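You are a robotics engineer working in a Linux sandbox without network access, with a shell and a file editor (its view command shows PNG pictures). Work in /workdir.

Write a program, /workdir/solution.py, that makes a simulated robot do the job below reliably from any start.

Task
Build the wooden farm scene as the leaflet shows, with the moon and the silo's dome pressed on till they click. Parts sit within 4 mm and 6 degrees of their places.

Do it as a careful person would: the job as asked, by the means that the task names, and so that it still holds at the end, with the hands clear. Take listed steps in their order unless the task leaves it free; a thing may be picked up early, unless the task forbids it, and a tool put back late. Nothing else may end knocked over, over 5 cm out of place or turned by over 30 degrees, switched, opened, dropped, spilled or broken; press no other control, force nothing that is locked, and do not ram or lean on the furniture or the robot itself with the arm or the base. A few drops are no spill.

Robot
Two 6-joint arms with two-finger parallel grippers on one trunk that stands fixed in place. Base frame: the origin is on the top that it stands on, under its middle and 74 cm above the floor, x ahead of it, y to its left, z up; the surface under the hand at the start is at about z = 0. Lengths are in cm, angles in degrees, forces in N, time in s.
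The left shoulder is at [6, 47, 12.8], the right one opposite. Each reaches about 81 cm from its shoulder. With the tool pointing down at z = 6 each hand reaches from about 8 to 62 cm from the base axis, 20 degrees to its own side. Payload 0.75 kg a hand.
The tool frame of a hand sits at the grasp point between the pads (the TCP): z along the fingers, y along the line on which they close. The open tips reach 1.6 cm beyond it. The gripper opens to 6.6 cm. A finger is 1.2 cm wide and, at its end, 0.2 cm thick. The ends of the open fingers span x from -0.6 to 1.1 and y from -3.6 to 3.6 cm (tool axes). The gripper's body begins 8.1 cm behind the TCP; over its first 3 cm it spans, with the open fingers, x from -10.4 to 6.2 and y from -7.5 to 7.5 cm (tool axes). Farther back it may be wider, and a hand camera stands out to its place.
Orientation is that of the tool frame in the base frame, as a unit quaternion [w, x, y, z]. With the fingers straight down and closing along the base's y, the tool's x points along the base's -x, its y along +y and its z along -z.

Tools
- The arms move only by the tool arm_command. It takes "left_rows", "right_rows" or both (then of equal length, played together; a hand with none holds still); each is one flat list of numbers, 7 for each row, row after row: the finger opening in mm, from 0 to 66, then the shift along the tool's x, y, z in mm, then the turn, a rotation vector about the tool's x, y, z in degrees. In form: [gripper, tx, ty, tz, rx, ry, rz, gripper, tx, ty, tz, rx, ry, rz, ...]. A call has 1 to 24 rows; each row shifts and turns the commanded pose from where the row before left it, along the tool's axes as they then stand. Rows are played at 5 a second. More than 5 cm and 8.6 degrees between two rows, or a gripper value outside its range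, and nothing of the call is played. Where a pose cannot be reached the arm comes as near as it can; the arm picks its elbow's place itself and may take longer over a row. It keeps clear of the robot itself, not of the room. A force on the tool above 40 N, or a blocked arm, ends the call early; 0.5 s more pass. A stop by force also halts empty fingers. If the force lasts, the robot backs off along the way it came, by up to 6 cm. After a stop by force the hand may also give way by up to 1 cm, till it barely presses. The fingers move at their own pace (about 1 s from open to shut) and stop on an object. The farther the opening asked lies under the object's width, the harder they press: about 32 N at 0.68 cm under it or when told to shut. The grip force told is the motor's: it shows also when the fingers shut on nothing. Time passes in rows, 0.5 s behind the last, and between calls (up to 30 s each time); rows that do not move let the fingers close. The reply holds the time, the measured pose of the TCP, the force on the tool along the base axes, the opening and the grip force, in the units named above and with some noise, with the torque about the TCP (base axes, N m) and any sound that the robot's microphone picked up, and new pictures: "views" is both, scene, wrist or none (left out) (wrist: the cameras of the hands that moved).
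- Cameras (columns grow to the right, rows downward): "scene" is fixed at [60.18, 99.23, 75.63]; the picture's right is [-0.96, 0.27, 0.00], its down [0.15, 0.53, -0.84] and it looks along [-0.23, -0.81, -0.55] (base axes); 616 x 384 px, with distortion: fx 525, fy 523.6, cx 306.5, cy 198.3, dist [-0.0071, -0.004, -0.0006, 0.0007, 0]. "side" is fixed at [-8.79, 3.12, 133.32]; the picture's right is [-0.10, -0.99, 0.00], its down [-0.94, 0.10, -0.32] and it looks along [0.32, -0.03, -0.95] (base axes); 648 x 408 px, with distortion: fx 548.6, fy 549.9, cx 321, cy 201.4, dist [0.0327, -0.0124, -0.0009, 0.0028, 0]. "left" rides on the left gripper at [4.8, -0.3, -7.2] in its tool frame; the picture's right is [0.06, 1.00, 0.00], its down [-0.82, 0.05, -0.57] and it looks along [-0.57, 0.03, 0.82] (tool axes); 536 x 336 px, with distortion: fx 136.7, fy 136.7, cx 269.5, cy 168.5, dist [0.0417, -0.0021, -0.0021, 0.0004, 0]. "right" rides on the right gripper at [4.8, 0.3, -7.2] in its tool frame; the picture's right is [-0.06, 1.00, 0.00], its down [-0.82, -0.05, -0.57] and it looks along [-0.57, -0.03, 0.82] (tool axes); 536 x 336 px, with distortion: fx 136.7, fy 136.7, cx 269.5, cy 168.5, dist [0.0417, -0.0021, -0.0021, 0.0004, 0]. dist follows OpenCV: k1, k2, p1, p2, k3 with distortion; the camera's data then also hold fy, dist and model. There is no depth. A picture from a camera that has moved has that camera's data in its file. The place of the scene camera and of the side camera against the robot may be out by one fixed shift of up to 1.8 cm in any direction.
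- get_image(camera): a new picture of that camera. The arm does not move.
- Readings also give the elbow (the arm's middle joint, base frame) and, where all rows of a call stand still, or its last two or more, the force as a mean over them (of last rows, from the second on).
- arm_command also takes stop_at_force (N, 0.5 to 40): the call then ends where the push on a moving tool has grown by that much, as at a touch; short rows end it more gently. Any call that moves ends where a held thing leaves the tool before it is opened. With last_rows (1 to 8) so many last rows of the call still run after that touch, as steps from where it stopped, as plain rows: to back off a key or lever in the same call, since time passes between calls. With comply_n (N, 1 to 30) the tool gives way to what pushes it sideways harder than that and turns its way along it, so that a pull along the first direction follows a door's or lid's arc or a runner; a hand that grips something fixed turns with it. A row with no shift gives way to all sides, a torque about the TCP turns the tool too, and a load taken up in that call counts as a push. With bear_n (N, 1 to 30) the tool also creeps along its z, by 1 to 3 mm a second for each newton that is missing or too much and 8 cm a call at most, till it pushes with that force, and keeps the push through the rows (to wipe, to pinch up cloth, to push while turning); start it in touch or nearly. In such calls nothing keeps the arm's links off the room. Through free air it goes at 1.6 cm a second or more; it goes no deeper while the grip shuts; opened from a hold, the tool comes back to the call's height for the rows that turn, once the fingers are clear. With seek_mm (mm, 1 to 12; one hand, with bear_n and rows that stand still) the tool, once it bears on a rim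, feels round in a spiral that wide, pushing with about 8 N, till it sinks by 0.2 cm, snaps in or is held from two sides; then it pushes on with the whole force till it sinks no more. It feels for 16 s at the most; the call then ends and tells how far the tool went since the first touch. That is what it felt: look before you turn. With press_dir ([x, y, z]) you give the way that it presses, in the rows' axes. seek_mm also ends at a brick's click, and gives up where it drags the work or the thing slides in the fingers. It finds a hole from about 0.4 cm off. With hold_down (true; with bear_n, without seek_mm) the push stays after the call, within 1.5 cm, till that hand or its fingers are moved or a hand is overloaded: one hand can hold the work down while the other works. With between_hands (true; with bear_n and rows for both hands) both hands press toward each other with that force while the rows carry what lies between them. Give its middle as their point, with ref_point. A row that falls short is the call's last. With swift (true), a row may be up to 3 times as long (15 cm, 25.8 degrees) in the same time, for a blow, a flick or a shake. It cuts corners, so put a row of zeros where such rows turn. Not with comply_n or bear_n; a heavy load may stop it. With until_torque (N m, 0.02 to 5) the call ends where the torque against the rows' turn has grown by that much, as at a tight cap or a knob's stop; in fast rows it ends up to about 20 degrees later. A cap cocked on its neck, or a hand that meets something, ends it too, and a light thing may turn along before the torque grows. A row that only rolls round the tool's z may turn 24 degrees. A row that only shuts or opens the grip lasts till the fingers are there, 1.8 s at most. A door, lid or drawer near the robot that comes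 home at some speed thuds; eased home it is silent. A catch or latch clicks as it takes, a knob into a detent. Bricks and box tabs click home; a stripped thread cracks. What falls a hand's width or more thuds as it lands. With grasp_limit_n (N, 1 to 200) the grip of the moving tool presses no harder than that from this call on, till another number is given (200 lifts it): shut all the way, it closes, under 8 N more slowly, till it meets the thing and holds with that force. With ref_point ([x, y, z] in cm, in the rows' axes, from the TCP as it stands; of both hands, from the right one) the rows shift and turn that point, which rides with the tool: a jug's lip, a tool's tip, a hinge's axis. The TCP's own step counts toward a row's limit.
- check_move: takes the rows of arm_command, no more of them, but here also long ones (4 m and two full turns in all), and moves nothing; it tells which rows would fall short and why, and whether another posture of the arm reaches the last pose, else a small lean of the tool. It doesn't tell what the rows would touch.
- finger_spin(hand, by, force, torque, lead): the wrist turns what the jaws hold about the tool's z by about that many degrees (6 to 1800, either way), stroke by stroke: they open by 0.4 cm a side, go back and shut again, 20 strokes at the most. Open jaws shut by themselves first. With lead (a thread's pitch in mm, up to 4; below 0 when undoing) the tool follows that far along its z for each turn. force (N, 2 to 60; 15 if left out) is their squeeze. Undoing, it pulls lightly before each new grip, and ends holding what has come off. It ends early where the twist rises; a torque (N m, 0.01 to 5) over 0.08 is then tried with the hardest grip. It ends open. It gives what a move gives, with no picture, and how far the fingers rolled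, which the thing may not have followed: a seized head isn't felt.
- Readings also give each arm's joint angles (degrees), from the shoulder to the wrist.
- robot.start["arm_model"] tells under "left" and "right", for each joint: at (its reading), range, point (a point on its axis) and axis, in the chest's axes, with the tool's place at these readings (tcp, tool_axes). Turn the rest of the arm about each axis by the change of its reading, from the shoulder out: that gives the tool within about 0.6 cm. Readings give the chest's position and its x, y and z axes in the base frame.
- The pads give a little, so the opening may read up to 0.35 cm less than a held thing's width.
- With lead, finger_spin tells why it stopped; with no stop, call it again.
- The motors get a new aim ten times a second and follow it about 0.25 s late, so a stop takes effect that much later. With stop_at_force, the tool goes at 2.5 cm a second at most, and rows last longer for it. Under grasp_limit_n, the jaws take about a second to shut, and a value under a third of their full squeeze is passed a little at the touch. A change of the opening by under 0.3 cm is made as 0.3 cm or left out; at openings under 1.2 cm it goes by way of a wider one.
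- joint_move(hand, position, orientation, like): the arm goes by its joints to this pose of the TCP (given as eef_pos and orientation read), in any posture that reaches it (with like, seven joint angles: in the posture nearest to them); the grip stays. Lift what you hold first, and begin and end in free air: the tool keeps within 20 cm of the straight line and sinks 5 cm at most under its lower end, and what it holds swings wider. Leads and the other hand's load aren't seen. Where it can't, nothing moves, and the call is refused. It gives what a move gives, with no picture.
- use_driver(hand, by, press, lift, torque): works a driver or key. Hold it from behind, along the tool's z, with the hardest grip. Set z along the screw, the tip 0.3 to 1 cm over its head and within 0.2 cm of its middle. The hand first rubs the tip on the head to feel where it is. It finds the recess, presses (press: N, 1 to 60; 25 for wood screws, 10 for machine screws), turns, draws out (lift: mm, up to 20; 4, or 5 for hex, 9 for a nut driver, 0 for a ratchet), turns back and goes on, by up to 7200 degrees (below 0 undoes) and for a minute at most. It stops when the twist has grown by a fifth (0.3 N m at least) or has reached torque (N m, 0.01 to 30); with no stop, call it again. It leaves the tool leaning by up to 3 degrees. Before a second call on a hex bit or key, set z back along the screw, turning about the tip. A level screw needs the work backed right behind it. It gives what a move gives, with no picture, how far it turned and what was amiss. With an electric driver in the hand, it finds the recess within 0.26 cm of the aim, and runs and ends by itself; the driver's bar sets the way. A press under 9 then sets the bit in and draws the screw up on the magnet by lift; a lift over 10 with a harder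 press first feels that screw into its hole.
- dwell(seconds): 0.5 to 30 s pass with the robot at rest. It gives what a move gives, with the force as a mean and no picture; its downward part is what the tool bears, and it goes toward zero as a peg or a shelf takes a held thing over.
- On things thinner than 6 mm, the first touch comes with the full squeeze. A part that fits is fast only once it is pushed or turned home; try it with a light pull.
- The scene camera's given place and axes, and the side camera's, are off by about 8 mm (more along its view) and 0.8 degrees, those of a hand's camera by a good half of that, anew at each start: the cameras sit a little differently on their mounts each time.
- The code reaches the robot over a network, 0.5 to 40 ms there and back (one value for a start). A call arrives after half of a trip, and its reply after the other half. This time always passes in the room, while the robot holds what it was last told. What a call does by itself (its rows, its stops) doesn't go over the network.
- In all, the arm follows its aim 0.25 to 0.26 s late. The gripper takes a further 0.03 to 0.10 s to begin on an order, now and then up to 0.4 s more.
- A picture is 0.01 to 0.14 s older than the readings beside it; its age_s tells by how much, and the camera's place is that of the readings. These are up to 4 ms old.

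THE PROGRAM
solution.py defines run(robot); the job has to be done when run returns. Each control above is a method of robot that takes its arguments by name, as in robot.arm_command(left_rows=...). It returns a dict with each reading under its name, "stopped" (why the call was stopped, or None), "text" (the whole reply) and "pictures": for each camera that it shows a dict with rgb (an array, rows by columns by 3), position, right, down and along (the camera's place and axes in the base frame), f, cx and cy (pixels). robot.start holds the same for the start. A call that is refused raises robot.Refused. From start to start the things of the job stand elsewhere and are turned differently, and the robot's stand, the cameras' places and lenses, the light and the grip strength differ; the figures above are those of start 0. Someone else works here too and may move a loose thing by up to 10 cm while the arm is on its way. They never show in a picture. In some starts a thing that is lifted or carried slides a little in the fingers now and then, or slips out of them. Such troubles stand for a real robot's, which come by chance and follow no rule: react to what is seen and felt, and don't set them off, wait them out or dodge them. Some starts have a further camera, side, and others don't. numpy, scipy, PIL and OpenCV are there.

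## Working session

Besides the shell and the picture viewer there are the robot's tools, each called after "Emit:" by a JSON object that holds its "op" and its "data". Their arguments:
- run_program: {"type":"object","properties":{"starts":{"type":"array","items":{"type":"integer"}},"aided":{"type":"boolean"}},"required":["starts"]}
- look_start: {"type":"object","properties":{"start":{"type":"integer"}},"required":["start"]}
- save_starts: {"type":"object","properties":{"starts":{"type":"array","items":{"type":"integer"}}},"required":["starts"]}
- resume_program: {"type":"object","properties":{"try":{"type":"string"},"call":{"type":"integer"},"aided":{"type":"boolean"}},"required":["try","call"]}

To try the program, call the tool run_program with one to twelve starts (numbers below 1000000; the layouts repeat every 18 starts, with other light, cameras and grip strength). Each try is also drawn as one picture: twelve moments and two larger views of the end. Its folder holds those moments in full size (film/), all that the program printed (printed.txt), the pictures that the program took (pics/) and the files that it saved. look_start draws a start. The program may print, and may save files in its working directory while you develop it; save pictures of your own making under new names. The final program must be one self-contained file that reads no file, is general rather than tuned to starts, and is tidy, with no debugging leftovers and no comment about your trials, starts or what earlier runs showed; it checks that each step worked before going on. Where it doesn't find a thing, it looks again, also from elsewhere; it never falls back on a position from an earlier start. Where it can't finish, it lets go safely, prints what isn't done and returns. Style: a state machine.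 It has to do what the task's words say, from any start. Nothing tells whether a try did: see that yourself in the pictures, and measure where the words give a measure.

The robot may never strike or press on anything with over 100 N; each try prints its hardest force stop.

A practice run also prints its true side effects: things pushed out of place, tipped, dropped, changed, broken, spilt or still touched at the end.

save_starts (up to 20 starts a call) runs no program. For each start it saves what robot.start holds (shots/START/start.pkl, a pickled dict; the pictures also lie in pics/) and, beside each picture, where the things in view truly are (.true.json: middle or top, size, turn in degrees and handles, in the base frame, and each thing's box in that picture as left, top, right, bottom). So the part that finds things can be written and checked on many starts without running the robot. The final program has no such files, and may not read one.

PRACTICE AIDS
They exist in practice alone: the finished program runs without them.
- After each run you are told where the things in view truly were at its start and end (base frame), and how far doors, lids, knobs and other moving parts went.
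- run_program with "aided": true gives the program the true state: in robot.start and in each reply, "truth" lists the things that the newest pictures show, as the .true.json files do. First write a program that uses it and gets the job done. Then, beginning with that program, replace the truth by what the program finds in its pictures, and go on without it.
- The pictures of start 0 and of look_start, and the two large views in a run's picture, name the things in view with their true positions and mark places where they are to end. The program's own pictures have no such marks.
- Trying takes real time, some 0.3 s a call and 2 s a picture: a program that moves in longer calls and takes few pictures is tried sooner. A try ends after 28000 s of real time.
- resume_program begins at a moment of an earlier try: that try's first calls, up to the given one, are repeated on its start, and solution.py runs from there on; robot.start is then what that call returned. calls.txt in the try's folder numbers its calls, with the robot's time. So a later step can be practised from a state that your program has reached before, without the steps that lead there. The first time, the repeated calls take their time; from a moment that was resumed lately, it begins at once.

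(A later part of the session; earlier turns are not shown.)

```bash
cd /workdir/dev && cat src/c_arm.py src/e_rig.py
```

```text
# ---------------------------------------------------------------- the arms

UPPER, BEND, FORE, HAND = 30.585, 11.227, 30.0, 19.975
LOWEST, HIGHEST = np.array([-60, -70, 21, -165, 14, -165]), np.array([150, 64, 160, 165, 110, 165])
WIDEST, TIP = 6.6, 1.6


def finger_shape(side):
    sections = ((-7.5, 0, 3.7, 2.85), (-4.8, 0.15, 5.5, 2.85), (0, 0.25, 2.1, 0.85), (TIP, 0.3, 1.1, 0.3))
    rings = [[(*p, z) for p in rectangle(x, side * thick / 2, wide, thick)] for z, x, wide, thick in sections]
    return Shape().loft(rings[:3], "black").loft(rings[2:], "black").done(1)


FINGERS = {side: finger_shape(side) for side in (1, -1)}
PALM = (Shape().box(3.4, 14.9, -9.7, -7.45, "black").box(6, 8, -13, -7.45, "black")
        .box(4.4, 4.6, -12.5, -8.2, "black", (-8.2, 0)).box(4, 4, -13.5, -10.5, "black", (-5, 0))
        .box(3.2, 1.8, -9.3, -7.2, "black", (4.6, 0)).box(6.6, 7, -22.5, -13, "black").done(1))
FOREARM = Shape().box(6.5, 8, -3, FORE + 2, "black").done(2)
UPPER_ARM = Shape().box(9, 10, 9, UPPER + 3, "black", (-2, 0)).done(2)


class Arm:
    """One arm. Its joints q are the true ones: what the motors read, plus offsets found with its camera.

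    aim is what the motors are told, drag is the part of it that friction takes up,
    and meant is where that aim would put the joints if the hand touched nothing.
    """

    def __init__(self, hand, reading):
        self.hand = hand
        side = 1 if hand == "right" else -1
        self.shoulder = np.array([6, -47 * side, reading["chest position"][2]])
        self.signs = np.array([side, 1, 1, side, 1, side])
        self.offsets, self.mount = np.zeros(6), None
        self.load = self.grasp = self.hold = None
        self.read(reading)
        self.aim, self.meant, self.drag, self.opening = self.q, self.q, np.zeros(6), WIDEST

    def read(self, reading):
        self.told = quat_pose(reading[self.hand + "_orientation"], reading[self.hand + "_eef_pos"])
        self.motors = self.solve(self.told, within=False)
        self.width = reading[self.hand + "_gripper_width"]
        self.squeeze = reading[self.hand + "_grip_force"]
        self.force = np.array(reading[self.hand + "_ft_force"])
        if self.load:
            self.load.pose = self.tool @ self.hold

    @property
    def q(self):
        return self.motors + self.offsets

    @property
    def tool(self):
        return self.frames(self.q)[-1]

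    @property
    def lag(self):
        """How far the tool is kept from where it is meant to be."""
        return self.frames(self.meant)[-1][:3, 3] - self.tool[:3, 3]

    @property
    def friction(self):
        """The degrees by which each motor's aim has to lead before the joint moves."""
        reach = norm((apply(self.tool, -HAND * EZ) - self.shoulder)[:2])
        return np.array([0.08, 0.015 * reach, 0.38, 0.13, 0.18, 0.13])

    def take_aim(self, aim):
        self.aim, self.drag = aim, np.clip(self.drag + aim - self.aim, -self.friction, self.friction)

    def frames(self, q):
        """The poses of the upper arm, the forearm and the tool."""
        a = q * self.signs
        waist = shift(*self.shoulder) @ turn(EZ, a[0])
        upper = waist @ turn(EY, a[1] + BEND)
        fore = upper @ shift(z=UPPER) @ turn(EY, a[2] - BEND)
        return upper, fore, fore @ shift(z=FORE) @ turn(EZ, a[3]) @ turn(EY, a[4]) @ turn(EZ, a[5]) @ shift(z=HAND)

    def solve(self, T, within=True):
        """The joints for one tool pose or many; nan where they would leave their range."""
        x, y, z = np.moveaxis(T[..., :3, 3] - HAND * T[..., :3, 2] - self.shoulder, -1, 0)
        elbow = np.arccos(np.clip((x * x + y * y + z * z - UPPER ** 2 - FORE ** 2) / (2 * UPPER * FORE), -1, 1))
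        waist = np.arctan2(y, x)
        lean = np.arctan2(np.hypot(x, y), z) - np.arctan2(FORE * np.sin(elbow), UPPER + FORE * np.cos(elbow))
        cw, sw, cp, sp = (f(a)[..., None] for a in (waist, lean + elbow) for f in (np.cos, np.sin))
        outward, v = cw * T[..., 0, :3] + sw * T[..., 1, :3], cw * T[..., 1, :3] - sw * T[..., 0, :3]
        u, w = cp * outward - sp * T[..., 2, :3], sp * outward + cp * T[..., 2, :3]
        q = np.stack([waist, lean - BEND * DEG, elbow + BEND * DEG, np.arctan2(v[..., 2], u[..., 2]),
                      np.arccos(np.clip(w[..., 2], -1, 1)), np.arctan2(w[..., 1], -w[..., 0])], -1) / DEG * self.signs
        return np.where(((q > LOWEST) & (q < HIGHEST)).all(-1)[..., None], q, np.nan) if within else q

    def nimble(self, point):
        """The joint changes that shift this point of the hand by a cm along each axis, sparing the joints that stick."""
        own = inv(self.tool) @ shift(*point)
        rates = np.array([gap(self.frames(self.q + d)[-1] @ own, shift(*point)) for d in 0.1 * np.eye(6)]).T / 0.1
        terms = np.vstack([rates[:3] / 0.02, rates[3:] / [[DEG], [DEG], [0.4 * DEG]], np.diag([0.5, 25, 6, 0.5, 0.5, 0.5])])
        return np.linalg.pinv(terms)[:, :3] / 0.02

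    def bodies(self, q=None, width=None, hold=None):
        """The arm's links, and what it carries if a hold is given, as (shape, pose)."""
        upper, fore, tool = self.frames(self.q if q is None else q)
        half = (self.width if width is None else width) / 2
        links = [(FINGERS[side], tool @ shift(y=side * half)) for side in FINGERS]
        links += [(PALM, tool), (FOREARM, fore), (UPPER_ARM, upper)]
        return links + [(hold[0], tool @ hold[1])] if hold else links

    @property
    def carried(self):
        return (self.load.shape, self.hold) if self.load else None


def strain(q):
    """How awkward joint angles are: zero well inside their range, inf outside it."""
    room = np.minimum(q - LOWEST, HIGHEST - q)
    return np.nan_to_num((np.clip(1 - room / [10, 10, 20, 40, 20, 25], 0, 1) ** 2).sum(-1), nan=np.inf)


# ---------------------------------------------------------------- keeping clear

REACH_PER_DEGREE = np.array([60, 55, 45, 22, 24, 11]) * DEG
ROOM = 2.5


class Obstacles:
    def __init__(self, bodies):
        self.bodies = list(bodies)
        self.items = [(solid, T, inv(T)) for shape, T in bodies for solid in shape.solids]
        corners = [apply(T, solid.corners) for solid, T, _ in self.items]
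        self.low, self.high = np.array([c.min(0) for c in corners]), np.array([c.max(0) for c in corners])

    def plus(self, bodies):
        return Obstacles(self.bodies + bodies) if bodies else self

    def clearance(self, bodies, enough=ROOM, hopeless=-np.inf):
        """The gap to these bodies, up to enough; the search ends once it is under hopeless."""
        for shape, T in bodies:
            back = inv(T)
            for solid in shape.solids:
                skin = apply(T, solid.skin)
                apart = norm(np.maximum(np.maximum(self.low - skin.max(0), skin.min(0) - self.high), 0))
                for k in np.argsort(apart):
                    if apart[k] > max(enough, 0):
                        break
                    other, place, into = self.items[k]
                    enough = min(enough, other.nearest(apply(into, skin), enough),
                                 solid.nearest(apply(back @ place, other.skin), enough))
                    if enough < hopeless:
                        return enough
        return enough


def route(arm, goal, obstacles, margin):
    """Joint waypoints from where the arm is to goal that keep this margin, or None."""
    def clearance(q, enough, hopeless=-np.inf):
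        return obstacles.clearance(arm.bodies(q, hold=arm.carried), enough, hopeless)

    def marks(q):
        return apply(arm.frames(q)[-1], [(0, 0, 6), (-10, 0, -10), (0, 7, -8), (0, -7, -8), (0, 0, -HAND)])

    def spare(q):
        here = marks(q)
        needed = min(margin, *(room - 0.15 + 0.15 * norm(here - there).max() for room, there in ends))
        return clearance(q, needed + 4, needed) - needed

    def open_between(a, b):
        travel = 3 * max(norm(marks(a + (b - a) * (k + 1) / 3) - marks(a + (b - a) * k / 3)).max() for k in range(3)) + 1e-6
        gone = 0.5
        while gone < travel:
            left = spare(a + (b - a) * gone / travel)
            if left < 0:
                return False
            gone += left + 1
        return True

    ends = [(clearance(q, ROOM), marks(q)) for q in (arm.q, goal)]
    if open_between(arm.q, goal):
        return [goal]
    chance = np.random.default_rng(0)
    nodes = [arm.solve(shift(z=up) @ arm.frames(q)[-1] @ shift(z=-back))
             for q in (arm.q, goal) for up, back in ((4, 0), (10, 0), (18, 0), (0, 5), (0, 10), (6, 6), (12, 8))]
    for share in np.linspace(0, 1, 60):
        raised = np.array([0, -30, 15, 0, 0, 0]) * chance.random()
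        nodes.append(arm.q + share * (goal - arm.q) + raised + chance.normal(size=6) * [8, 4, 8, 12, 12, 15])
    nodes = np.array([arm.q, goal] + [q for q in nodes if np.isfinite(strain(q)) and (q > LOWEST).all() and (q < HIGHEST).all() and spare(q) > 0])
    cost = norm((nodes[:, None] - nodes) * REACH_PER_DEGREE) + 3
    tested = set()
    for _ in range(250):
        length, before = dijkstra(cost, indices=1, return_predecessors=True)
        if np.isinf(length[0]):
            break
        chain = [0]
        while chain[-1] != 1:
            chain.append(before[chain[-1]])
        for a, b in zip(chain, chain[1:]):
            if (a, b) not in tested and not open_between(*(nodes[[b, a]] if b == 1 else nodes[[a, b]])):
                cost[a, b] = cost[b, a] = 0
                break
            tested.add((a, b))
        else:
            return list(nodes[chain[1:]])
    return None


# ---------------------------------------------------------------- moving and looking

class Setback(Exception):
    """A step did not work; the job may try it again."""


def camera_pose(picture):
    u, _, v = np.linalg.svd(np.array([picture["right"], picture["down"], picture["along"]]).T)
    return pose(u @ v, picture["position"])


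def heading(azimuth, slant):
    """A direction that leans by slant from straight down toward azimuth."""
    return turn(EZ, azimuth)[:3, :3] @ turn(EY, -slant)[:3, :3] @ -EZ


SIGHT = turn(EY, -10)
GAZES = np.array([turn(EZ, azimuth) @ turn(EY, 180 - slant) @ turn(EZ, roll) for slant in (0, 15, 30, 42, 54, 66, 78, 90)
                  for azimuth in range(0, 360, 15 if slant > 20 else 45 if slant else 360) for roll in range(0, 360, 20)])


class Rig:
    """The two arms, their cameras and the ways to move them. surroundings() lists what stands about."""

    def __init__(self, robot, surroundings):
        self.robot, self.surroundings = robot, surroundings
        self.arms = {hand: Arm(hand, robot.start) for hand in HANDS}
        self.heard = ""
        for hand, arm in self.arms.items():
            arm.mount = arm.given_mount = inv(arm.told) @ camera_pose(robot.start["pictures"][hand])
            arm.tint = np.zeros(3)
            robot.joint_move(hand=hand, position=robot.start[hand + "_eef_pos"], orientation=robot.start[hand + "_orientation"])

    def other(self, arm):
        return self.arms[OTHER[arm.hand]]

    def obstacles(self, arm):
        other = self.other(arm)
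        return Obstacles(self.surroundings() + other.bodies(hold=other.carried))

    def command(self, arm, rows, **options):
        """Plays rows; tells whether all of them were played as given."""
        reply = self.robot.arm_command(**{arm.hand + "_rows": [float(v) for row in rows for v in row]}, **options)
        self.heard += reply["text"]
        for each in self.arms.values():
            each.read(reply)
        whole = not (reply["stopped"] or "out of reach" in reply["text"] or "bear_n" in options)
        if not whole:
            arm.take_aim(arm.motors)
            arm.meant = arm.q
        return whole

    def play(self, arm, aims, pace=3.5, rest=1, **options):
        """Leads the motors through these aims, with at most pace cm to a row."""
        rows, passed = [], []
        for start, end in zip([arm.aim] + aims, aims):
            count, excess = 0, 1.1
            while excess > 1:
                count = int(count * excess) + 1
                joints = np.linspace(start, end, count + 1)
                poses = [arm.frames(q)[-1] for q in joints]
                steps = np.array([gap(inv(a) @ b, np.eye(4)) for a, b in zip(poses, poses[1:])])
                excess = max(norm(steps[:, :3]).max(), norm(steps[:, 3:]).max() / (2.3 * DEG), np.abs(end - start).max() / count / 3) / pace
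            rows += [[10 * arm.opening, *(10 * step[:3]), *(step[3:] / DEG)] for step in steps]
            passed += list(joints[1:])
        rows += [[10 * arm.opening, 0, 0, 0, 0, 0, 0]] * rest
        passed += [passed[-1] if passed else arm.aim] * rest
        for k in range(0, len(rows), 24):
            for aim in passed[k:k + 24]:
                arm.take_aim(aim)
            if not self.command(arm, rows[k:k + 24], **options):
                return False
        return True

    def follow(self, arm, path, blind=False, pace=3.5, rest=0):
        """Leads the joints along path, allowing for sag and friction; if blind, the lag that they have is not made up for."""
        start = arm.meant if blind else arm.q
        sag, drag, aims = arm.aim - arm.drag - start, arm.drag, []
        for a, b in zip([start, *path], path):
            drag, before = np.where(np.abs(b - a) > 0.04 + 0.15 * arm.friction, arm.friction * np.sign(b - a), drag), drag
            aims += [q + sag + drag for q in ((a, b) if np.abs(drag - before).max() > 0.3 else (b,))]
        arm.meant = path[-1]
        if not self.play(arm, aims, pace, rest):
            raise Setback(f"the {arm.hand} arm was stopped on its way")

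    def steer(self, arm, tool, blind=False, pace=1.0, rest=0):
        """Moves the tool straight to this pose."""
        start = arm.frames(arm.meant if blind else arm.q)[-1]
        way = gap(tool, start)
        count = int(max(norm(way[:3]), 15 * norm(way[3:])) / pace) + 1
        path = arm.solve(np.array([nudge(start, way * (k + 1) / count) for k in range(count)]), within=False)
        if (path < LOWEST - 6).any() or (path > HIGHEST + 6).any():
            raise Setback(f"the {arm.hand} arm cannot reach there")
        self.follow(arm, path, blind, pace + 1, rest)

    def grip(self, arm, opening, **options):
        """Moves the fingers, and waits till they are still."""
        opening = float(np.clip(opening, 0, WIDEST))
        if opening != arm.opening:
            arm.opening = opening
            for _ in range(4):
                before = arm.width
                self.play(arm, [], rest=2, **options)
                if abs(arm.width - before) < 0.03:
                    break

    def travel(self, arm, goal):
        """Takes the arm through free air to these joints; tells whether there was a way."""
        if np.isnan(goal).any():
            return False
        obstacles = self.obstacles(arm)
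        path = route(arm, goal, obstacles, ROOM) or route(arm, goal, obstacles, 0.6 * ROOM)
        if path is None:
            return False
        last = ([arm.q] + path)[-2] - goal
        self.follow(arm, path[:-1] + [goal + last * min(0.5, 5 / (norm(last * REACH_PER_DEGREE) + 1e-6))], rest=1)
        self.follow(arm, [goal], pace=1.5, rest=2)
        return True

    def park(self, arm):
        if np.abs(arm.q - PARKED).max() > 6 and not self.travel(arm, PARKED):
            raise Setback(f"the {arm.hand} arm has no way out")
        if not arm.load:
            self.grip(arm, WIDEST)

    def view(self, arm, picture=None):
        picture = picture or self.robot.get_image(camera=arm.hand)["pictures"][arm.hand]
        screens = arm.bodies()[:2] + self.other(arm).bodies()
        return View(picture, arm.tool @ arm.mount, screens, arm.tint)

    def face(self, arm, target, way, distance, roll=None, shown=None, also=(), room=3.0):
        """Brings the camera to where it sees target from about this way and distance; tells whether it could.

        shown(eye) may give the share of the subject that is in sight; also are further bodies to keep clear of.
        """
        ranges = np.repeat([1, 1.25, 1.6], len(GAZES))
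        tools = np.tile(GAZES @ inv(SIGHT), (3, 1, 1))
        sights = np.tile(GAZES[:, :3, 2], (3, 1))
        eyes = target - sights * distance * ranges[:, None]
        tools[:, :3, 3] = eyes - tools[:, :3, :3] @ arm.mount[:3, 3]
        joints = arm.solve(tools)
        cost = strain(joints) + 2 * np.log(ranges) + 3 * norm(sights - unit(way)) ** 2 + norm(joints - arm.q) / 400
        if roll is not None:
            cost += ((joints[:, 5] - roll) / 60) ** 2
        other = self.other(arm)
        obstacles = Obstacles(self.surroundings() + other.bodies(hold=other.carried) + list(also))
        options, seen = [], {}
        for k in np.argsort(cost):
            if not np.isfinite(cost[k]) or (len(options) >= 4 and cost[k] > sorted(options)[3][0]):
                break
            key = tuple(eyes[k].round())
            if key not in seen:
                seen[key] = shown(eyes[k]) if shown else 1
            if seen[key] > 0.2 and obstacles.clearance(arm.bodies(joints[k], WIDEST), room, room) >= room:
                options.append((cost[k] + 4 * (1 - seen[key]), k))
        arrived = any(self.travel(arm, joints[k]) for _, k in sorted(options)[:4])
        if arrived:
            self.grip(arm, WIDEST)
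        return arrived


PARKED = np.array([15.0, -38, 118, 0, 85, 0])


def calibrate(arms, sightings, plinth):
    """Finds the joint offsets, the camera mounts and the plinth's pose that fit all sightings (arm, read joints, edges).

    Returns the plinth's pose and each sighting's typical miss in pixels.
    """
    spread = np.array(([3] * 6 + [0.4] * 3 + [0.5 * DEG] * 3) * 2 + [10, 10, 0.1, 0.1 * DEG, 0.1 * DEG, 20 * DEG])
    level = shift(*plinth[:2, 3], DECK) @ turn(EZ, yaw_of(plinth))

    def misses(x):
        x = x * spread
        for arm, own in zip(arms, x[:24].reshape(2, 12)):
            arm.offsets, arm.mount = own[:6], nudge(arm.given_mount, own[6:])
        place = nudge(level, x[24:])
        return [((e.view.project(apply(place, e.own), arm.frames(read + arm.offsets)[-1] @ arm.mount) - e.at) * e.across).sum(1) - e.miss
                for arm, read, e in sightings]

    weights = 0.5 * np.concatenate([np.sqrt(e.weight * (np.abs(e.left) < 0.8)) for _, _, e in sightings])
    x = least_squares(lambda x: np.concatenate([np.concatenate(misses(x)) * weights, x]), np.zeros(30), method="lm", ftol=1e-4).x
    return nudge(level, (x * spread)[24:]), np.array([np.median(np.abs(miss)) for miss in misses(x)])
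```

```bash
cd /workdir/dev && cat src/d_see.py
```

```text
# ---------------------------------------------------------------- seeing

# Each colour as the mean and the spread of log brightness, log red/green and log blue/green.
COLOURS = {
    "grass": ((4.55, -0.49, -0.74), (0.35, 0.09, 0.14)),
    "fir": ((3.9, -0.47, -0.7), (0.25, 0.14, 0.17)),
    "pine": ((3.95, -0.5, -0.47), (0.3, 0.18, 0.1)),
    "lime": ((4.35, 0.05, -1.28), (0.3, 0.07, 0.25)),
    "teal": ((4.2, -0.95, 0.0), (0.35, 0.3, 0.08)),
    "navy": ((3.7, 0.02, 0.3), (0.3, 0.07, 0.09)),
    "red": ((4.35, 1.0, -0.3), (0.4, 0.19, 0.12)),
    "maroon": ((4.27, 0.63, -0.33), (0.35, 0.11, 0.11)),
    "soil": ((4.1, 0.8, -0.42), (0.35, 0.18, 0.12)),
    "orange": ((4.45, 0.75, -0.85), (0.3, 0.14, 0.18)),
    "bark": ((3.7, 0.5, -0.5), (0.3, 0.18, 0.2)),
    "hole": ((3.8, -0.1, -0.6), (0.35, 0.25, 0.25)),
    "black": ((3.6, 0.05, -0.1), (0.3, 0.08, 0.1)),
    "slate": ((4.15, 0.02, -0.03), (0.22, 0.04, 0.06)),
    "grey": ((4.62, 0.04, -0.07), (0.33, 0.05, 0.07)),
    "white": ((5.1, 0.07, -0.16), (0.3, 0.05, 0.07)),
    "cream": ((5.25, 0.06, -0.16), (0.25, 0.04, 0.06)),
    "sand": ((5.1, 0.19, -0.43), (0.25, 0.06, 0.07)),
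    "wood": ((4.8, 0.25, -0.42), (0.4, 0.1, 0.14)),
    "mat": ((4.72, 0.195, -0.295), (0.25, 0.03, 0.04)),
    "table": ((5.12, 0.115, -0.245), (0.22, 0.022, 0.03)),
}


def likeness(tone, colour, distinct=False, shaded=False):
    """From 0 to 1, how much these tones look like colour: if distinct, rather than like the ground; if shaded, in any light."""
    def off(name):
        apart, spread = tone - COLOURS[name][0], np.array(COLOURS[name][1])
        if shaded:
            spread = spread + np.clip(-apart[..., :1], 0.1, 1) * [0.3, 0.06, 0.08]
        return ((apart / spread) ** 2).sum(-1)

    if colour not in COLOURS:
        return np.zeros(tone.shape[:-1])
    own = off(colour)
    alike = 1 / (1 + (own / 9) ** 3)
    return alike / (1 + np.exp(np.clip(own - np.minimum(off("mat"), off("table")) + 3, -40, 40) / 2)) if distinct else alike


class View:
    """A picture from a hand's camera; screens are the bodies of the robot that may hide things in it."""

    def __init__(self, picture, place, screens, tint=0, slack=(0.04, 0.15)):
        self.pose, self.screens, self.slack = place, screens, slack
        self.focal = np.array([picture["f"], picture.get("fy", picture["f"])])
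        self.middle = np.array([picture["cx"], picture["cy"]]) - 0.5
        self.bend = np.array(picture.get("dist", np.zeros(5)), float)
        rgb = np.float32(picture["rgb"])
        self.size = np.array(rgb.shape[1::-1])
        self.light = cv2.GaussianBlur((rgb / 255) ** 2, (0, 0), 0.5)
        r, g, b = np.moveaxis(np.log(cv2.GaussianBlur(rgb, (0, 0), 0.6) + 10), 2, 0)
        self.tone = np.float32(np.dstack([(r + g + b) / 3, r - g, b - g]) - tint)

    def project(self, points, place=None):
        local = apply(inv(self.pose if place is None else place), points)
        x, y = np.moveaxis(local[..., :2] / np.maximum(local[..., 2:], 0.01), -1, 0)
        k1, k2, p1, p2, k3 = self.bend
        far = np.maximum(1, np.hypot(x, y) / 3)
        x, y = x / far, y / far
        r = x * x + y * y
        grow = 1 + r * (k1 + r * (k2 + r * k3))
        return self.middle + self.focal * np.stack([x * grow + 2 * p1 * x * y + p2 * (r + 2 * x * x),
                                                    y * grow + p1 * (r + 2 * y * y) + 2 * p2 * x * y], -1)

    def rays(self, pixels):
        flat = cv2.undistortPoints(((pixels - self.middle) / self.focal).reshape(-1, 1, 2), np.eye(3), self.bend)
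        return unit(np.insert(flat.reshape(-1, 2), 2, 1, axis=1)) @ self.pose[:3, :3].T

    def inside(self, pixels, border=4):
        return ((pixels > border) & (pixels < self.size - 1 - border)).all(-1)

    def cover(self, bodies, grow=0.0):
        """The pixels in which these bodies lie."""
        rays = self.rays(np.dstack(np.meshgrid(*(np.arange(0.5, n, 2) for n in self.size))))
        hit = np.zeros(len(rays), bool)
        for shape, T in bodies:
            eye, local = apply(inv(T), self.pose[:3, 3]), rays @ T[:3, :3]
            for solid in shape.solids:
                hit |= np.isfinite(solid.entry(eye, local, grow))
        return cv2.resize(np.float32(hit).reshape(self.size[::-1] // 2), tuple(self.size)) > 0.5


def sample(image, pixels):
    return cv2.remap(image, np.float32(pixels), None, cv2.INTER_CUBIC, borderMode=cv2.BORDER_REPLICATE)


def unhidden(eye, points, bodies, grow=0.08):
    free = np.ones(len(points), bool)
    if len(points):
        middle = points.mean(0)
        way, size = middle - eye, norm(points - middle).max()
        for shape, T in bodies:
            to = apply(T, shape.centre) - eye
            if norm(to - way * np.clip(to @ way / (way @ way), 0, 1)) < shape.radius + size + 2 * grow:
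                start, rays = apply(inv(T), eye), (points - eye) @ T[:3, :3]
                for solid in shape.solids:
                    free &= (1 - solid.entry(start, rays, grow)) * norm(rays) < 0.25
    return free


class Edges:
    """The edges of a shape that a camera at place should show, and what its picture has near them."""

    def __init__(self, view, place, shape, T, others, step=2):
        self.view, self.place = view, place
        eye = apply(inv(T), place[:3, 3])
        rays = shape.points - eye
        facing = (shape.normals * rays[:, None]).sum(2) < 0
        outline = facing[:, 0] != facing[:, 1]
        i = np.flatnonzero(outline | (facing[:, 0] & shape.marked))
        at = view.project(apply(T, shape.points[i]), place)
        along = (view.project(apply(T, shape.points[i] + 0.01 * shape.along[i]), place) - at) / 0.01
        keep = view.inside(at)
        keep &= np.diff(np.floor(np.cumsum(norm(along) * shape.length[i] * keep) / step), prepend=0) > 0
        i, at, along = i[keep], at[keep], along[keep]
        self.world = apply(T, shape.points[i])
        keep = unhidden(place[:3, 3], self.world, view.screens, 0.15) & unhidden(place[:3, 3], self.world, others)
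        for number, solid in enumerate(shape.solids):
            keep &= (shape.owner[i] == number) | (solid.entry(eye, rays[i], -0.005) > 0.995)
        i, self.at, self.world = i[keep], at[keep], self.world[keep]
        self.own, self.outline = shape.points[i], outline[i]
        onward = np.where(outline[i, None], shape.normals[i].sum(1), shape.inward[i, 1])
        across = unit(along[keep] @ [[0, 1], [-1, 0]])
        way = ((view.project(apply(T, self.own + 0.01 * onward), place) - self.at) * across).sum(1)
        self.across = across * np.where(way < 0, -1, 1)[:, None]
        self.before = shape.colours[i, 1 - facing[i, 0]]
        self.beyond = np.where(outline[i], "", shape.colours[i, 1])

    def evidence(self, steps, distinct=False):
        tone = sample(self.view.tone, self.at[:, None] + steps[:, None] * self.across[:, None])
        found = np.zeros((2, *tone.shape[:2]))
        for side, colours in enumerate((self.before, self.beyond)):
            for colour in set(colours):
                found[side, colours == colour] = likeness(tone[colours == colour], colour, distinct, not distinct)
        return found

    def match_colour(self, reach):
        """Finds, across each edge, where the one colour gives way to the other."""
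        steps = np.arange(-14.5, 15) * reach / 10
        before, beyond = self.evidence(steps, True)
        total = np.cumsum(np.pad(before - beyond, ((0, 0), (1, 0))), 1)
        drop = (2 * total[:, 5:-5] - total[:, :-10] - total[:, 10:]) / 5
        places = np.arange(-10, 11) * reach / 10
        best = (drop * np.exp(-0.3 * (places / reach) ** 2)).argmax(1)
        self.miss, self.weight = places[best], drop[np.arange(len(best)), best].clip(0, 1) ** 2

    def match_contrast(self, reach):
        """Finds, across each edge, the steepest change that has the right colour beside it."""
        steps = np.arange(-reach - 1.5, reach + 1.6, 0.5)
        line = self.at[:, None] + steps[:, None] * self.across[:, None]
        light = sum(sample(self.view.light, line + k * (self.across @ [[0, 1], [-1, 0]])[:, None]) for k in (-0.8, 0, 0.8)) / 3
        shade = 255 * np.sqrt(light.clip(0))
        slope, contrast = norm(light[:, 3:] - light[:, :-3]), norm(shade[:, 4:-1] - shade[:, 1:-4])
        places = steps[1:-4] + 0.75
        (inner, _), (outer, beyond) = self.evidence(places - 1.5), self.evidence(places + 1.5)
        right = np.maximum(inner, beyond)
        right = np.where((self.before == self.beyond)[:, None], inner * beyond, right * (1 - 0.5 * outer * inner))
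        peak = (slope[:, 1:-1] >= slope[:, 2:]) & (slope[:, 1:-1] > slope[:, :-2])
        merit = peak * np.sqrt(contrast) * (0.15 + right) * np.exp(-0.5 * (places / reach) ** 2)
        row, best = np.arange(len(merit)), merit.argmax(1)
        a, b, c = (slope[row, best + k] for k in range(3))
        self.miss = places[best] + 0.25 * np.clip((a - c) / (a - 2 * b + c - 1e-6), -1, 1)
        self.weight = peak[row, best] * np.clip((contrast[row, best] - 5) / 15, 0, 1) * np.clip(0.15 + 1.5 * right[row, best], 0, 1)

    def match(self, reach):
        self.miss = self.weight = np.zeros(len(self.at))
        if len(self.at):
            (self.match_colour if reach > 3 else self.match_contrast)(reach)
        return self

    def rates(self):
        """The pixels across each edge for a cm along each base axis."""
        moved = self.view.project(self.world + 1e-3 * np.eye(3)[:, None], self.place)
        return ((moved - self.at) * self.across).sum(2).T / 1e-3


class Guess:
    """Where a shape is thought to be, and by how many cm and degrees that may be out in the axes of frame."""

    def __init__(self, shape, place, spread, frame=None):
        self.shape, self.first, self.change = shape, place, np.zeros(6)
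        self.frame = shift(*place[:3, 3]) if frame is None else frame
        self.spread = np.array(spread) * [1, 1, 1, DEG, DEG, DEG] + 1e-6
        self.edges, self.doubt = [], self.spread

    @property
    def pose(self):
        return self.frame @ nudge(np.eye(4), self.change) @ inv(self.frame) @ self.first

    @property
    def expected(self):
        return sum(len(edges.at) for edges in self.edges)

    @property
    def quality(self):
        """The share of the expected edges that the pictures bear out."""
        return sum((edges.weight / (1 + (edges.left / 0.8) ** 4)).sum() for edges in self.edges) / (self.expected + 5)


def fit(views, guesses, others=(), reaches=(6, 3, 2, 1.5), step=2):
    """Moves the guesses, and the cameras within their slack, till the edges agree. Returns the cameras' poses."""
    spread = np.concatenate([g.spread for g in guesses] + [np.repeat(v.slack, 3) * [1, 1, 1, DEG, DEG, DEG] for v in views])
    state = np.concatenate([g.change for g in guesses] + [np.zeros(6 * len(views))])
    places = [view.pose for view in views]
    for reach in reaches:
        blocks, found = [], []
        for k, guess in enumerate(guesses):
            rest = [(g.shape, g.pose) for g in guesses if g is not guess] + list(others)
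            guess.edges = [Edges(v, place, guess.shape, guess.pose, rest, step).match(reach) for v, place in zip(views, places)]
            pivot, axes = apply(guess.frame, guess.change[:3]), guess.frame[:3, :3]
            for m, edges in enumerate(guess.edges, len(guesses)):
                rates, block = edges.rates(), np.zeros((len(edges.at), len(state)))
                block[:, 6 * k:6 * k + 6] = np.hstack([rates @ axes, np.cross(edges.world - pivot, rates) @ axes])
                block[:, 6 * m:6 * m + 6] = -np.hstack([rates, np.cross(edges.world - edges.place[:3, 3], rates)])
                blocks.append(block)
                found.append(edges)
        J, change = np.vstack(blocks), np.zeros(len(state))
        miss, weight = np.concatenate([e.miss for e in found]), np.concatenate([e.weight for e in found])
        for scale in np.maximum(0.4, reach * np.array([1, 0.7, 0.5, 0.35, 0.3])):
            trust = weight / (1 + ((miss - J @ change) / scale) ** 2) ** 2 / max(0.6, reach / 4) ** 2
            H = J.T @ (J * trust[:, None]) + np.diag(spread ** -2)
            change = np.linalg.solve(H, J.T @ (trust * miss) - state / spread ** 2)
        state = state + change
        for edges, block in zip(found, blocks):
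            edges.left = edges.miss - block @ change
        doubt = np.sqrt(np.diag(np.linalg.inv(H))).reshape(-1, 6)
        for k, guess in enumerate(guesses):
            guess.change, guess.doubt = state[6 * k:6 * k + 6], doubt[k]
        places = [nudge(view.pose, d) for view, d in zip(views, state.reshape(-1, 6)[len(guesses):])]
    return places


def best_fit(views, shape, starts, spread, others, frame=None):
    """The best of the fits from these poses, by colour first or by contrast alone."""
    guesses = []
    for start, reaches in itertools.product(starts, ((3, 3, 2, 1.5), (8, 5, 3, 2, 1.5))):
        guesses.append(Guess(shape, start, spread, shift(*apply(start, shape.centre)) if frame is None else frame))
        fit(views, guesses[-1:], others, reaches)
    return max(guesses, key=lambda guess: guess.quality)


def green_patch(view):
    """The largest patch of grass at the plinth's height: its area, and its middle and turn as a pose."""
    cell = 0.25
    ground = np.insert(np.dstack(np.meshgrid(np.arange(5, 62, cell), np.arange(-40, 40, cell))), 2, DECK, axis=2)
    pixels = view.project(ground)
    green = np.uint8(view.inside(pixels) & (likeness(sample(view.tone, pixels), "grass") > 0.5))
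    green = cv2.morphologyEx(cv2.morphologyEx(green, cv2.MORPH_CLOSE, np.ones((5, 5))), cv2.MORPH_OPEN, np.ones((9, 9)))
    outlines = cv2.findContours(green, cv2.RETR_EXTERNAL, cv2.CHAIN_APPROX_SIMPLE)[0]
    if not outlines:
        return 0, None
    largest = max(outlines, key=cv2.contourArea)
    middle, _, angle = cv2.minAreaRect(largest)
    return cv2.contourArea(largest) * cell ** 2, shift(*(ground[0, 0, :2] + np.array(middle) * cell), DECK) @ turn(EZ, angle)


def sight_plinth(view, shape, expected=None):
    """Fits the plinth in a view whose own pose is doubtful. Returns the best guess, or None."""
    def attempt(place):
        guess = Guess(shape, place, np.zeros(6))
        fit([view], [guess], reaches=(30, 20, 12, 8, 5, 3, 2, 1.5), step=3)
        return guess

    view.slack = 2, 5
    best = None if expected is None else attempt(expected)
    if best is None or best.quality < 0.7:
        area, place = green_patch(view)
        if area > 60:
            best = max((attempt(place @ turn(EZ, 90 * k)) for k in range(4)), key=lambda guess: guess.quality)
    return best if best and best.quality > 0.55 and best.expected > 100 else None


def colour_cast(sightings, plinth):
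    """How far a camera's tones lie from the usual ones, judged on the plinth's grey disc and its path."""
    spots = [(*p, 0) for p in circle(*PEGS["silo"], 0.88, 8)] + [(-2.75, y, 0) for y in (-8.4, -7.9, -7.4, -6.9)]
    usual = np.array([(0.01, -0.05)] * 8 + [(0.19, -0.43)] * 4)
    casts = [sample(e.view.tone, e.view.project(apply(plinth, spots), e.place)[None])[0, :, 1:] - usual for e in sightings]
    return np.array([0, *np.median(np.vstack(casts), 0)])


def rests(part):
    """The poses in which a part lies still with its middle over the origin, the upright one first."""
    hulls = [ConvexHull(solid.corners) for solid in part.shape.solids]
    weight = np.average([solid.corners.mean(0) for solid in part.shape.solids], 0, [hull.volume for hull in hulls])
    planes = np.unique(ConvexHull(part.shape.corners).equations.round(4), axis=0)
    found, kinds = [], []
    for *down, offset in planes[np.argsort(planes[:, 2])]:
        under = weight - np.multiply(down, weight @ down + offset)
        kind = np.array([np.hypot(*down[:2]), down[2]] if part.round else down)
        if (planes[:, :3] @ under + planes[:, 3]).max() < 0.01 and all(norm(kind - other) > 0.4 for other in kinds):
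            kinds.append(kind)
            axis = np.cross(down, -EZ)
            T = pose(rot((unit(axis) if norm(axis) > 1e-3 else EY) * np.arccos(np.clip(-down[2], -1, 1))))
            found.append(shift(*-apply(T, part.shape.centre)[:2], -offset) @ T)
    return found


def showing(views, point, others, most=3):
    """The nearest of these views in which point is in sight."""
    good = [v for v in views if v.inside(v.project(point), 8) and unhidden(v.pose[:3, 3], point[None], v.screens + others)[0]]
    return sorted(good, key=lambda v: norm(v.pose[:3, 3] - point))[:most]


def blots(views, colour, radius, points, most):
    """Those of these points at which the views best agree on a blot of this colour and size."""
    total, weights = np.zeros(len(points)), np.full(len(points), 0.5 / 35 ** 3)
    for view in views:
        sums = cv2.integral(likeness(view.tone, colour, True))
        pixels, way = view.project(points), points - view.pose[:3, 3]
        half = np.sqrt(sum((view.project(points + radius * axis) - pixels) ** 2 for axis in np.eye(3)))

        def mean(scale):
            (a, b), (c, d) = (np.clip(pixels + k * scale * half + 0.5, 0, view.size).round().astype(int).T for k in (-1, 1))
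            return (sums[d, c] - sums[b, c] - sums[d, a] + sums[b, a]) / np.maximum((c - a) * (d - b), 1)

        weight = view.inside(pixels) * unhidden(view.pose[:3, 3], points, view.screens, 0.3) / norm(way) ** 3
        total += weight * (mean(0.7) - mean(2))
        weights += weight
    merit, found = total / weights, []
    while len(found) < most and merit.max() > 0.05:
        found.append(merit.argmax())
        merit[norm(points - points[found[-1]]) < 2.5] = 0
    return found


def resemblance(guess, colour):
    """How well a fitted guess shows both its edges and its colour."""
    inner = []
    for e in guess.edges:
        own = e.at[e.outline & (e.before == colour)]
        if len(own):
            inner.append(likeness(sample(e.view.tone, (own + (own.mean(0) - own) * 0.35)[None]), colour)[0])
    return guess.quality * np.sqrt(np.concatenate(inner).mean()) if inner else 0


def search(part, views, ground, others, fallen=True):
    """Looks for a part on these points of the ground. Returns its resemblance and its pose."""
    best = 0, None
    for number, rest in enumerate(rests(part)[:None if fallen else 1]):
        height = apply(rest, part.bulk.centre)[2]
        span = 1 if part.round and abs(rest[2, 2]) > 0.99 else 180 if number == 0 else 360
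        for k in blots(views, part.colour, np.median(part.bulk.high - part.bulk.low) / 2, ground + height * EZ, 4):
            near = showing(views, ground[k] + height * EZ, others)
            guesses = [Guess(part.shape, shift(*ground[k]) @ turn(EZ, yaw) @ shift(*-apply(rest, part.bulk.centre)[:2]) @ rest,
                             (1, 1, 0.3, 4, 4, 15), shift(*ground[k]) @ shift(z=height)) for yaw in range(0, span, 30)]
            for guess in guesses if near else ():
                fit(near, [guess], others, (5, 3, 3), 3)
            for guess in sorted(guesses, key=lambda g: -g.quality)[:2] if near else ():
                fit(near, [guess], others, (3, 2, 2, 1.5))
                best = max(best, (resemblance(guess, part.colour) - 0.06 * bool(number), guess.pose), key=lambda b: b[0])
        if best[0] > 0.62:
            break
    return best


def sight_rack(views, parts, others):
    """Finds the row of holders by the boards that stand in them. Returns the best guess."""
    cell, low = 0.5, np.array([0, -60])
    ground = np.mgrid[0:150, 0:240].transpose(1, 2, 0) * cell + low
    origins, yaws = ground[40:120:2, 30:210:2].reshape(-1, 2), np.arange(0, 360, 6)
    merit, filled = np.zeros((len(yaws), len(origins))), Shape()
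    for name, at in RACK.items():
        filled.join(parts[name].shape, shift(*at, MAT))
    for name, height, span in (("sky", 12.5, (-10, 10)), ("wide hill", 7.5, (-10, 10)),
                               ("green hill", 4.5, (-4.5, 2)), ("ploughed hill", 4.2, (-2.5, 4.5))):
        seen = []
        for view in views:
            pixels = view.project(np.insert(ground, 2, height, axis=2))
            seen.append(view.inside(pixels) * likeness(sample(view.tone, pixels), parts[name].colour))
        seen = np.log(np.mean(seen, 0) + 0.1)
        for (k, yaw), x in itertools.product(enumerate(yaws), np.linspace(*span, 7)):
            i, j = ((origins + apply(turn(EZ, yaw), (RACK[name][0] + x, RACK[name][1], 0))[:2] - low) / cell).round().astype(int).T
            merit[k] += seen[i, j]
    k, i = np.unravel_index(merit.argmax(), merit.shape)
    guess = Guess(filled.done(), shift(*origins[i]) @ turn(EZ, yaws[k]), (2, 2, 0.1, 0.1, 0.1, 6))
    fit(views, [guess], others, (10, 6, 4, 3, 2, 1.5), 3)
    return guess
```

```bash
cd /workdir/dev && cat src/f_plan.py src/g_scene.py
```

```text
# ---------------------------------------------------------------- choosing grasps

STAND_OFF = 5.0


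class Grasp:
    """A way to hold a part; tool is the tool's pose in the part's axes."""

    def __init__(self, tool, pinch, cost=0.0):
        self.tool, self.pinch, self.width, self.cost = tool, pinch, pinch[2], cost


def squared(hold, former):
    """The hold nearest to this one that the former can become by sliding and turning between the pads."""
    x, _, z, _, pitch, _ = gap(hold @ inv(former), np.eye(4))
    return shift(x, 0, z) @ turn(EY, pitch / DEG) @ former


def hand_bodies(tool, width):
    return [(FINGERS[side], tool @ shift(y=side * width / 2)) for side in FINGERS] + [(PALM, tool)]


def grasps(part, pinches=None):
    found, itself = [], Obstacles([(part.shape, np.eye(4))])
    for pinch, slant, ahead in itertools.product(pinches or part.pinches, range(-171, 181, 9), (0.3, 0.75, 1.2)):
        point, axis, _ = pinch
        for closing in (axis, -axis) if len(part.turns) == 1 else (axis,):
            inward = EY if axis[2] else -EZ
            tool = pose(np.array([np.cross(closing, inward), closing, inward]).T, point) @ turn(EY, slant) @ shift(-0.25, 0, -ahead)
            pad = apply(tool, [(0.25, 0, z) for z in np.arange(TIP, -0.8, -0.1)])
            bite = 0.1 * sum(solid.distance(pad - (point @ axis) * axis * (not axis[2])) < 0 for solid in part.shape.solids).sum()
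            lever = norm((point - part.shape.centre)[:2])
            if itself.clearance([(PALM, tool)], 0.5) >= 0.5:
                found.append(Grasp(tool, pinch, 1.6 / bite - 0.66 + 0.5 * min(2, (slant / 60) ** 2) + 0.06 * lever))
    return found


class Stance:
    """An arm at a part: the part's pose, how wide the fingers may open there, and how awkward it is."""

    def __init__(self, arm, grasp, place, obstacles, lift):
        self.arm, self.grasp, self.place, self.tool = arm, grasp, place, place @ grasp.tool
        self.cost, self.opening = np.inf, None
        backed = arm.solve(np.array([self.tool @ shift(z=-back) for back in (0, 1.5, 3, STAND_OFF)]))
        lifted = arm.solve(np.array([shift(*lift * share) @ self.tool for share in (0.5, 1)]))
        effort, room, elbow_room = strain(np.vstack([backed, lifted])).max(), 1.5, 3.0
        for spare in (0.5, 1.2, 2.2) if np.isfinite(effort) else ():
            opening = min(WIDEST, grasp.width + spare)
            for q, width in zip([*backed, *lifted], [opening] * 4 + [grasp.width] * 2 * (spare == 0.5)):
                links = arm.bodies(q, width)
                room = obstacles.clearance(links[:2], room, 0)
                if room > 0 and spare == 0.5:
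                    elbow_room = obstacles.clearance(links[2:], elbow_room, 0.3)
                if room <= 0 or elbow_room <= 0.3:
                    return
            cost = effort + 0.3 / (room + 0.1) + 0.6 / elbow_room + 0.5 / spare
            if cost < self.cost:
                self.cost, self.opening = cost, opening


class Station:
    """The poses, all equally good, in which a part may be taken or set down, and the best stance for each grasp."""

    def __init__(self, places, obstacles, lift):
        self.places, self.obstacles, self.lift = np.array(places), obstacles, np.array(lift)
        self.known, self.special = {}, {}

    def efforts(self, arm, grasp):
        return strain(arm.solve(self.places @ grasp.tool)) + 0.61

    def stance(self, arm, grasp):
        if (arm, grasp) not in self.known:
            best, efforts = None, self.efforts(arm, grasp)
            for k in np.argsort(efforts)[:14]:
                if efforts[k] < (best.cost - 0.1 if best else np.inf):
                    stance = Stance(arm, grasp, self.places[k], self.special.get(arm, self.obstacles), self.lift)
                    if stance.cost < (best.cost if best else np.inf):
                        best = stance
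            self.known[arm, grasp] = best
        return self.known[arm, grasp]


def carries(arms, options, stations, most=1):
    """The best ways to serve all these stations with one arm and one grasp, as (cost, stances)."""
    hopes = [(grasp.cost + sum(s.efforts(arm, grasp).min() for s in stations), arm, grasp) for arm in arms for grasp in options]
    found = []
    for hope, arm, grasp in sorted(hopes, key=lambda h: h[0]):
        if hope >= (found[most - 1][0] - 0.05 * len(found) / most if len(found) >= most else np.inf):
            break
        stances = list(itertools.takewhile(bool, (station.stance(arm, grasp) for station in stations)))
        if len(stances) == len(stations):
            found = sorted(found + [(grasp.cost + sum(s.cost for s in stances), stances)], key=lambda f: f[0])
    return found[:most]


def relay(takes, puts, places, obstacles, in_air):
    """The best change from one of the grasps that take a part to one that puts it, at one of these poses.

    In the air one hand passes it to the other. Returns (cost, the four stances), or None.
    """
    def apart(a, b):
        still = Obstacles(hand_bodies(a.tool, a.width))
        return min(still.clearance(hand_bodies(b.tool @ shift(z=-back), b.width + 1.2), 1.5, 0) for back in (0, 2.5, STAND_OFF))

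    places, best = np.array(places), None
    efforts = {s: strain(s.arm.solve(places @ s.grasp.tool)) + strain(s.arm.solve(places @ s.grasp.tool @ shift(z=-STAND_OFF)))
               for _, (s,) in takes + puts}
    pairs = [(a + b + (efforts[take] + efforts[put]).min() / 2, a + b, take, put) for a, (take,) in takes for b, (put,) in puts
             if take.arm is not put.arm or not in_air]
    for hope, cost, take, put in sorted(pairs, key=lambda pair: pair[0]):
        if hope + 1.7 >= (best[0] if best else np.inf):
            break
        if in_air and (apart(take.grasp, put.grasp) < 0.25 or apart(put.grasp, take.grasp) < 0.25):
            continue
        for place in places[np.argsort(efforts[take] + efforts[put], kind="stable")[:25]]:
            middle = []
            for own, other in ((take, put), (put, take)):
                helper = other.arm.bodies(other.arm.solve(place @ other.grasp.tool, within=False), other.grasp.width)
                middle.append(Stance(own.arm, own.grasp, place, obstacles.plus(helper * in_air), 3 * EZ * (not in_air)))
            total = cost + middle[0].cost + middle[1].cost
            if total < (best[0] if best else np.inf):
                best = total, [take, *middle, put]
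            if total < hope + 1.9:
                break
    return best


# ---------------------------------------------------------------- what stands where

class Scene:
    """What is known of the things on the table. unseen is room that has not been looked at yet."""

    def __init__(self):
        self.plinth = Body(plinth_shape())
        self.parts = kit(self.plinth)
        self.rack, self.mat, self.leaflet, self.bag = (Body(shape) for shape in (rack_shape(), *table_things()))
        self.fixed, self.held = fixtures(), None
        self.unseen = [(Shape().box(width, depth, 0, height, "table", (x, 0)).done(50), np.eye(4))
                       for x, width, depth, height in ((80, 40, 200, 30), (45, 60, 90, 17), (40, 66, 80, 10))]

    def things(self, *without):
        known = [self.plinth, self.rack, self.mat, self.leaflet, self.bag, *self.parts.values()]
        return self.fixed + [(b.shape, b.pose) for b in known if b.pose is not None and b is not self.held and b not in without]

    def bodies(self):
        return self.things() + self.unseen

    def move(self, body, place):
        """Notes a new pose for a body and for all that is seated on it."""
        for part in self.parts.values():
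            if part.seated and part.carrier is body:
                self.move(part, place @ inv(body.pose) @ part.pose)
        body.pose = place

    def ground(self, *without, pitch=0.7):
        """Points of the table and the mat on which nothing is known to stand."""
        points = np.mgrid[3:68:pitch, -52:48:pitch, 0:1].reshape(3, -1).T
        points[:, 2] = MAT * (self.mat.shape.solids[0].distance(apply(inv(self.mat.pose), points + EZ * MAT / 2)) < 0)
        for shape, T in self.things(*without):
            for solid in shape.solids:
                points = points[solid.distance(apply(inv(T), points + 0.8 * EZ)) > 0.3]
        return points

    def clearings(self, part):
        """Poses in which a part would stand free on level ground, out of the plinth's way, the roomiest first."""
        points = self.ground(part, pitch=3)
        local = apply(inv(self.plinth.pose), points)
        rim = self.mat.shape.solids[0].distance
        level = np.ptp([rim(apply(inv(self.mat.pose), points * [1, 1, 0] + (x, y, MAT / 2))) < 0 for x, y in circle(0, 0, 4, 8)], 0) if False else None
        points = points[(local[:, 1] < 3) & (norm(local * [1, 1.2, 0]) > 19)]
        return points

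    def transfer(self, part, arms, target):
        """The stances, two or four, through which the arms best bring a part to the target station; or None."""
        options = grasps(part)
        source = Station(part.pose @ part.turns, target.obstacles, EZ * 3.5)
        best = (carries(arms, options, [source, target]) or [None])[0]
        if best is None or best[0] > 7:
            takes, puts = (sum((carries([arm], [g for g in options if g.pinch is pinch], [station], 10)
                                for arm in arms for pinch in part.pinches), []) for station in (source, target))
            meetings = [shift(x, y, z) @ turn(EZ, yaw) @ turn(EY, lean) @ shift(*-part.shape.centre) for lean in (0, 30, -30, 60, -60, 90, -90)
                        for x, z in ((24, 22), (30, 28)) for y in (0, 8, -8) for yaw in range(0, 360, 20)]
            passing = relay(takes, puts, meetings, target.obstacles, True)
            best = min(filter(None, (best, passing)), key=lambda way: way[0], default=None)
        return best
```

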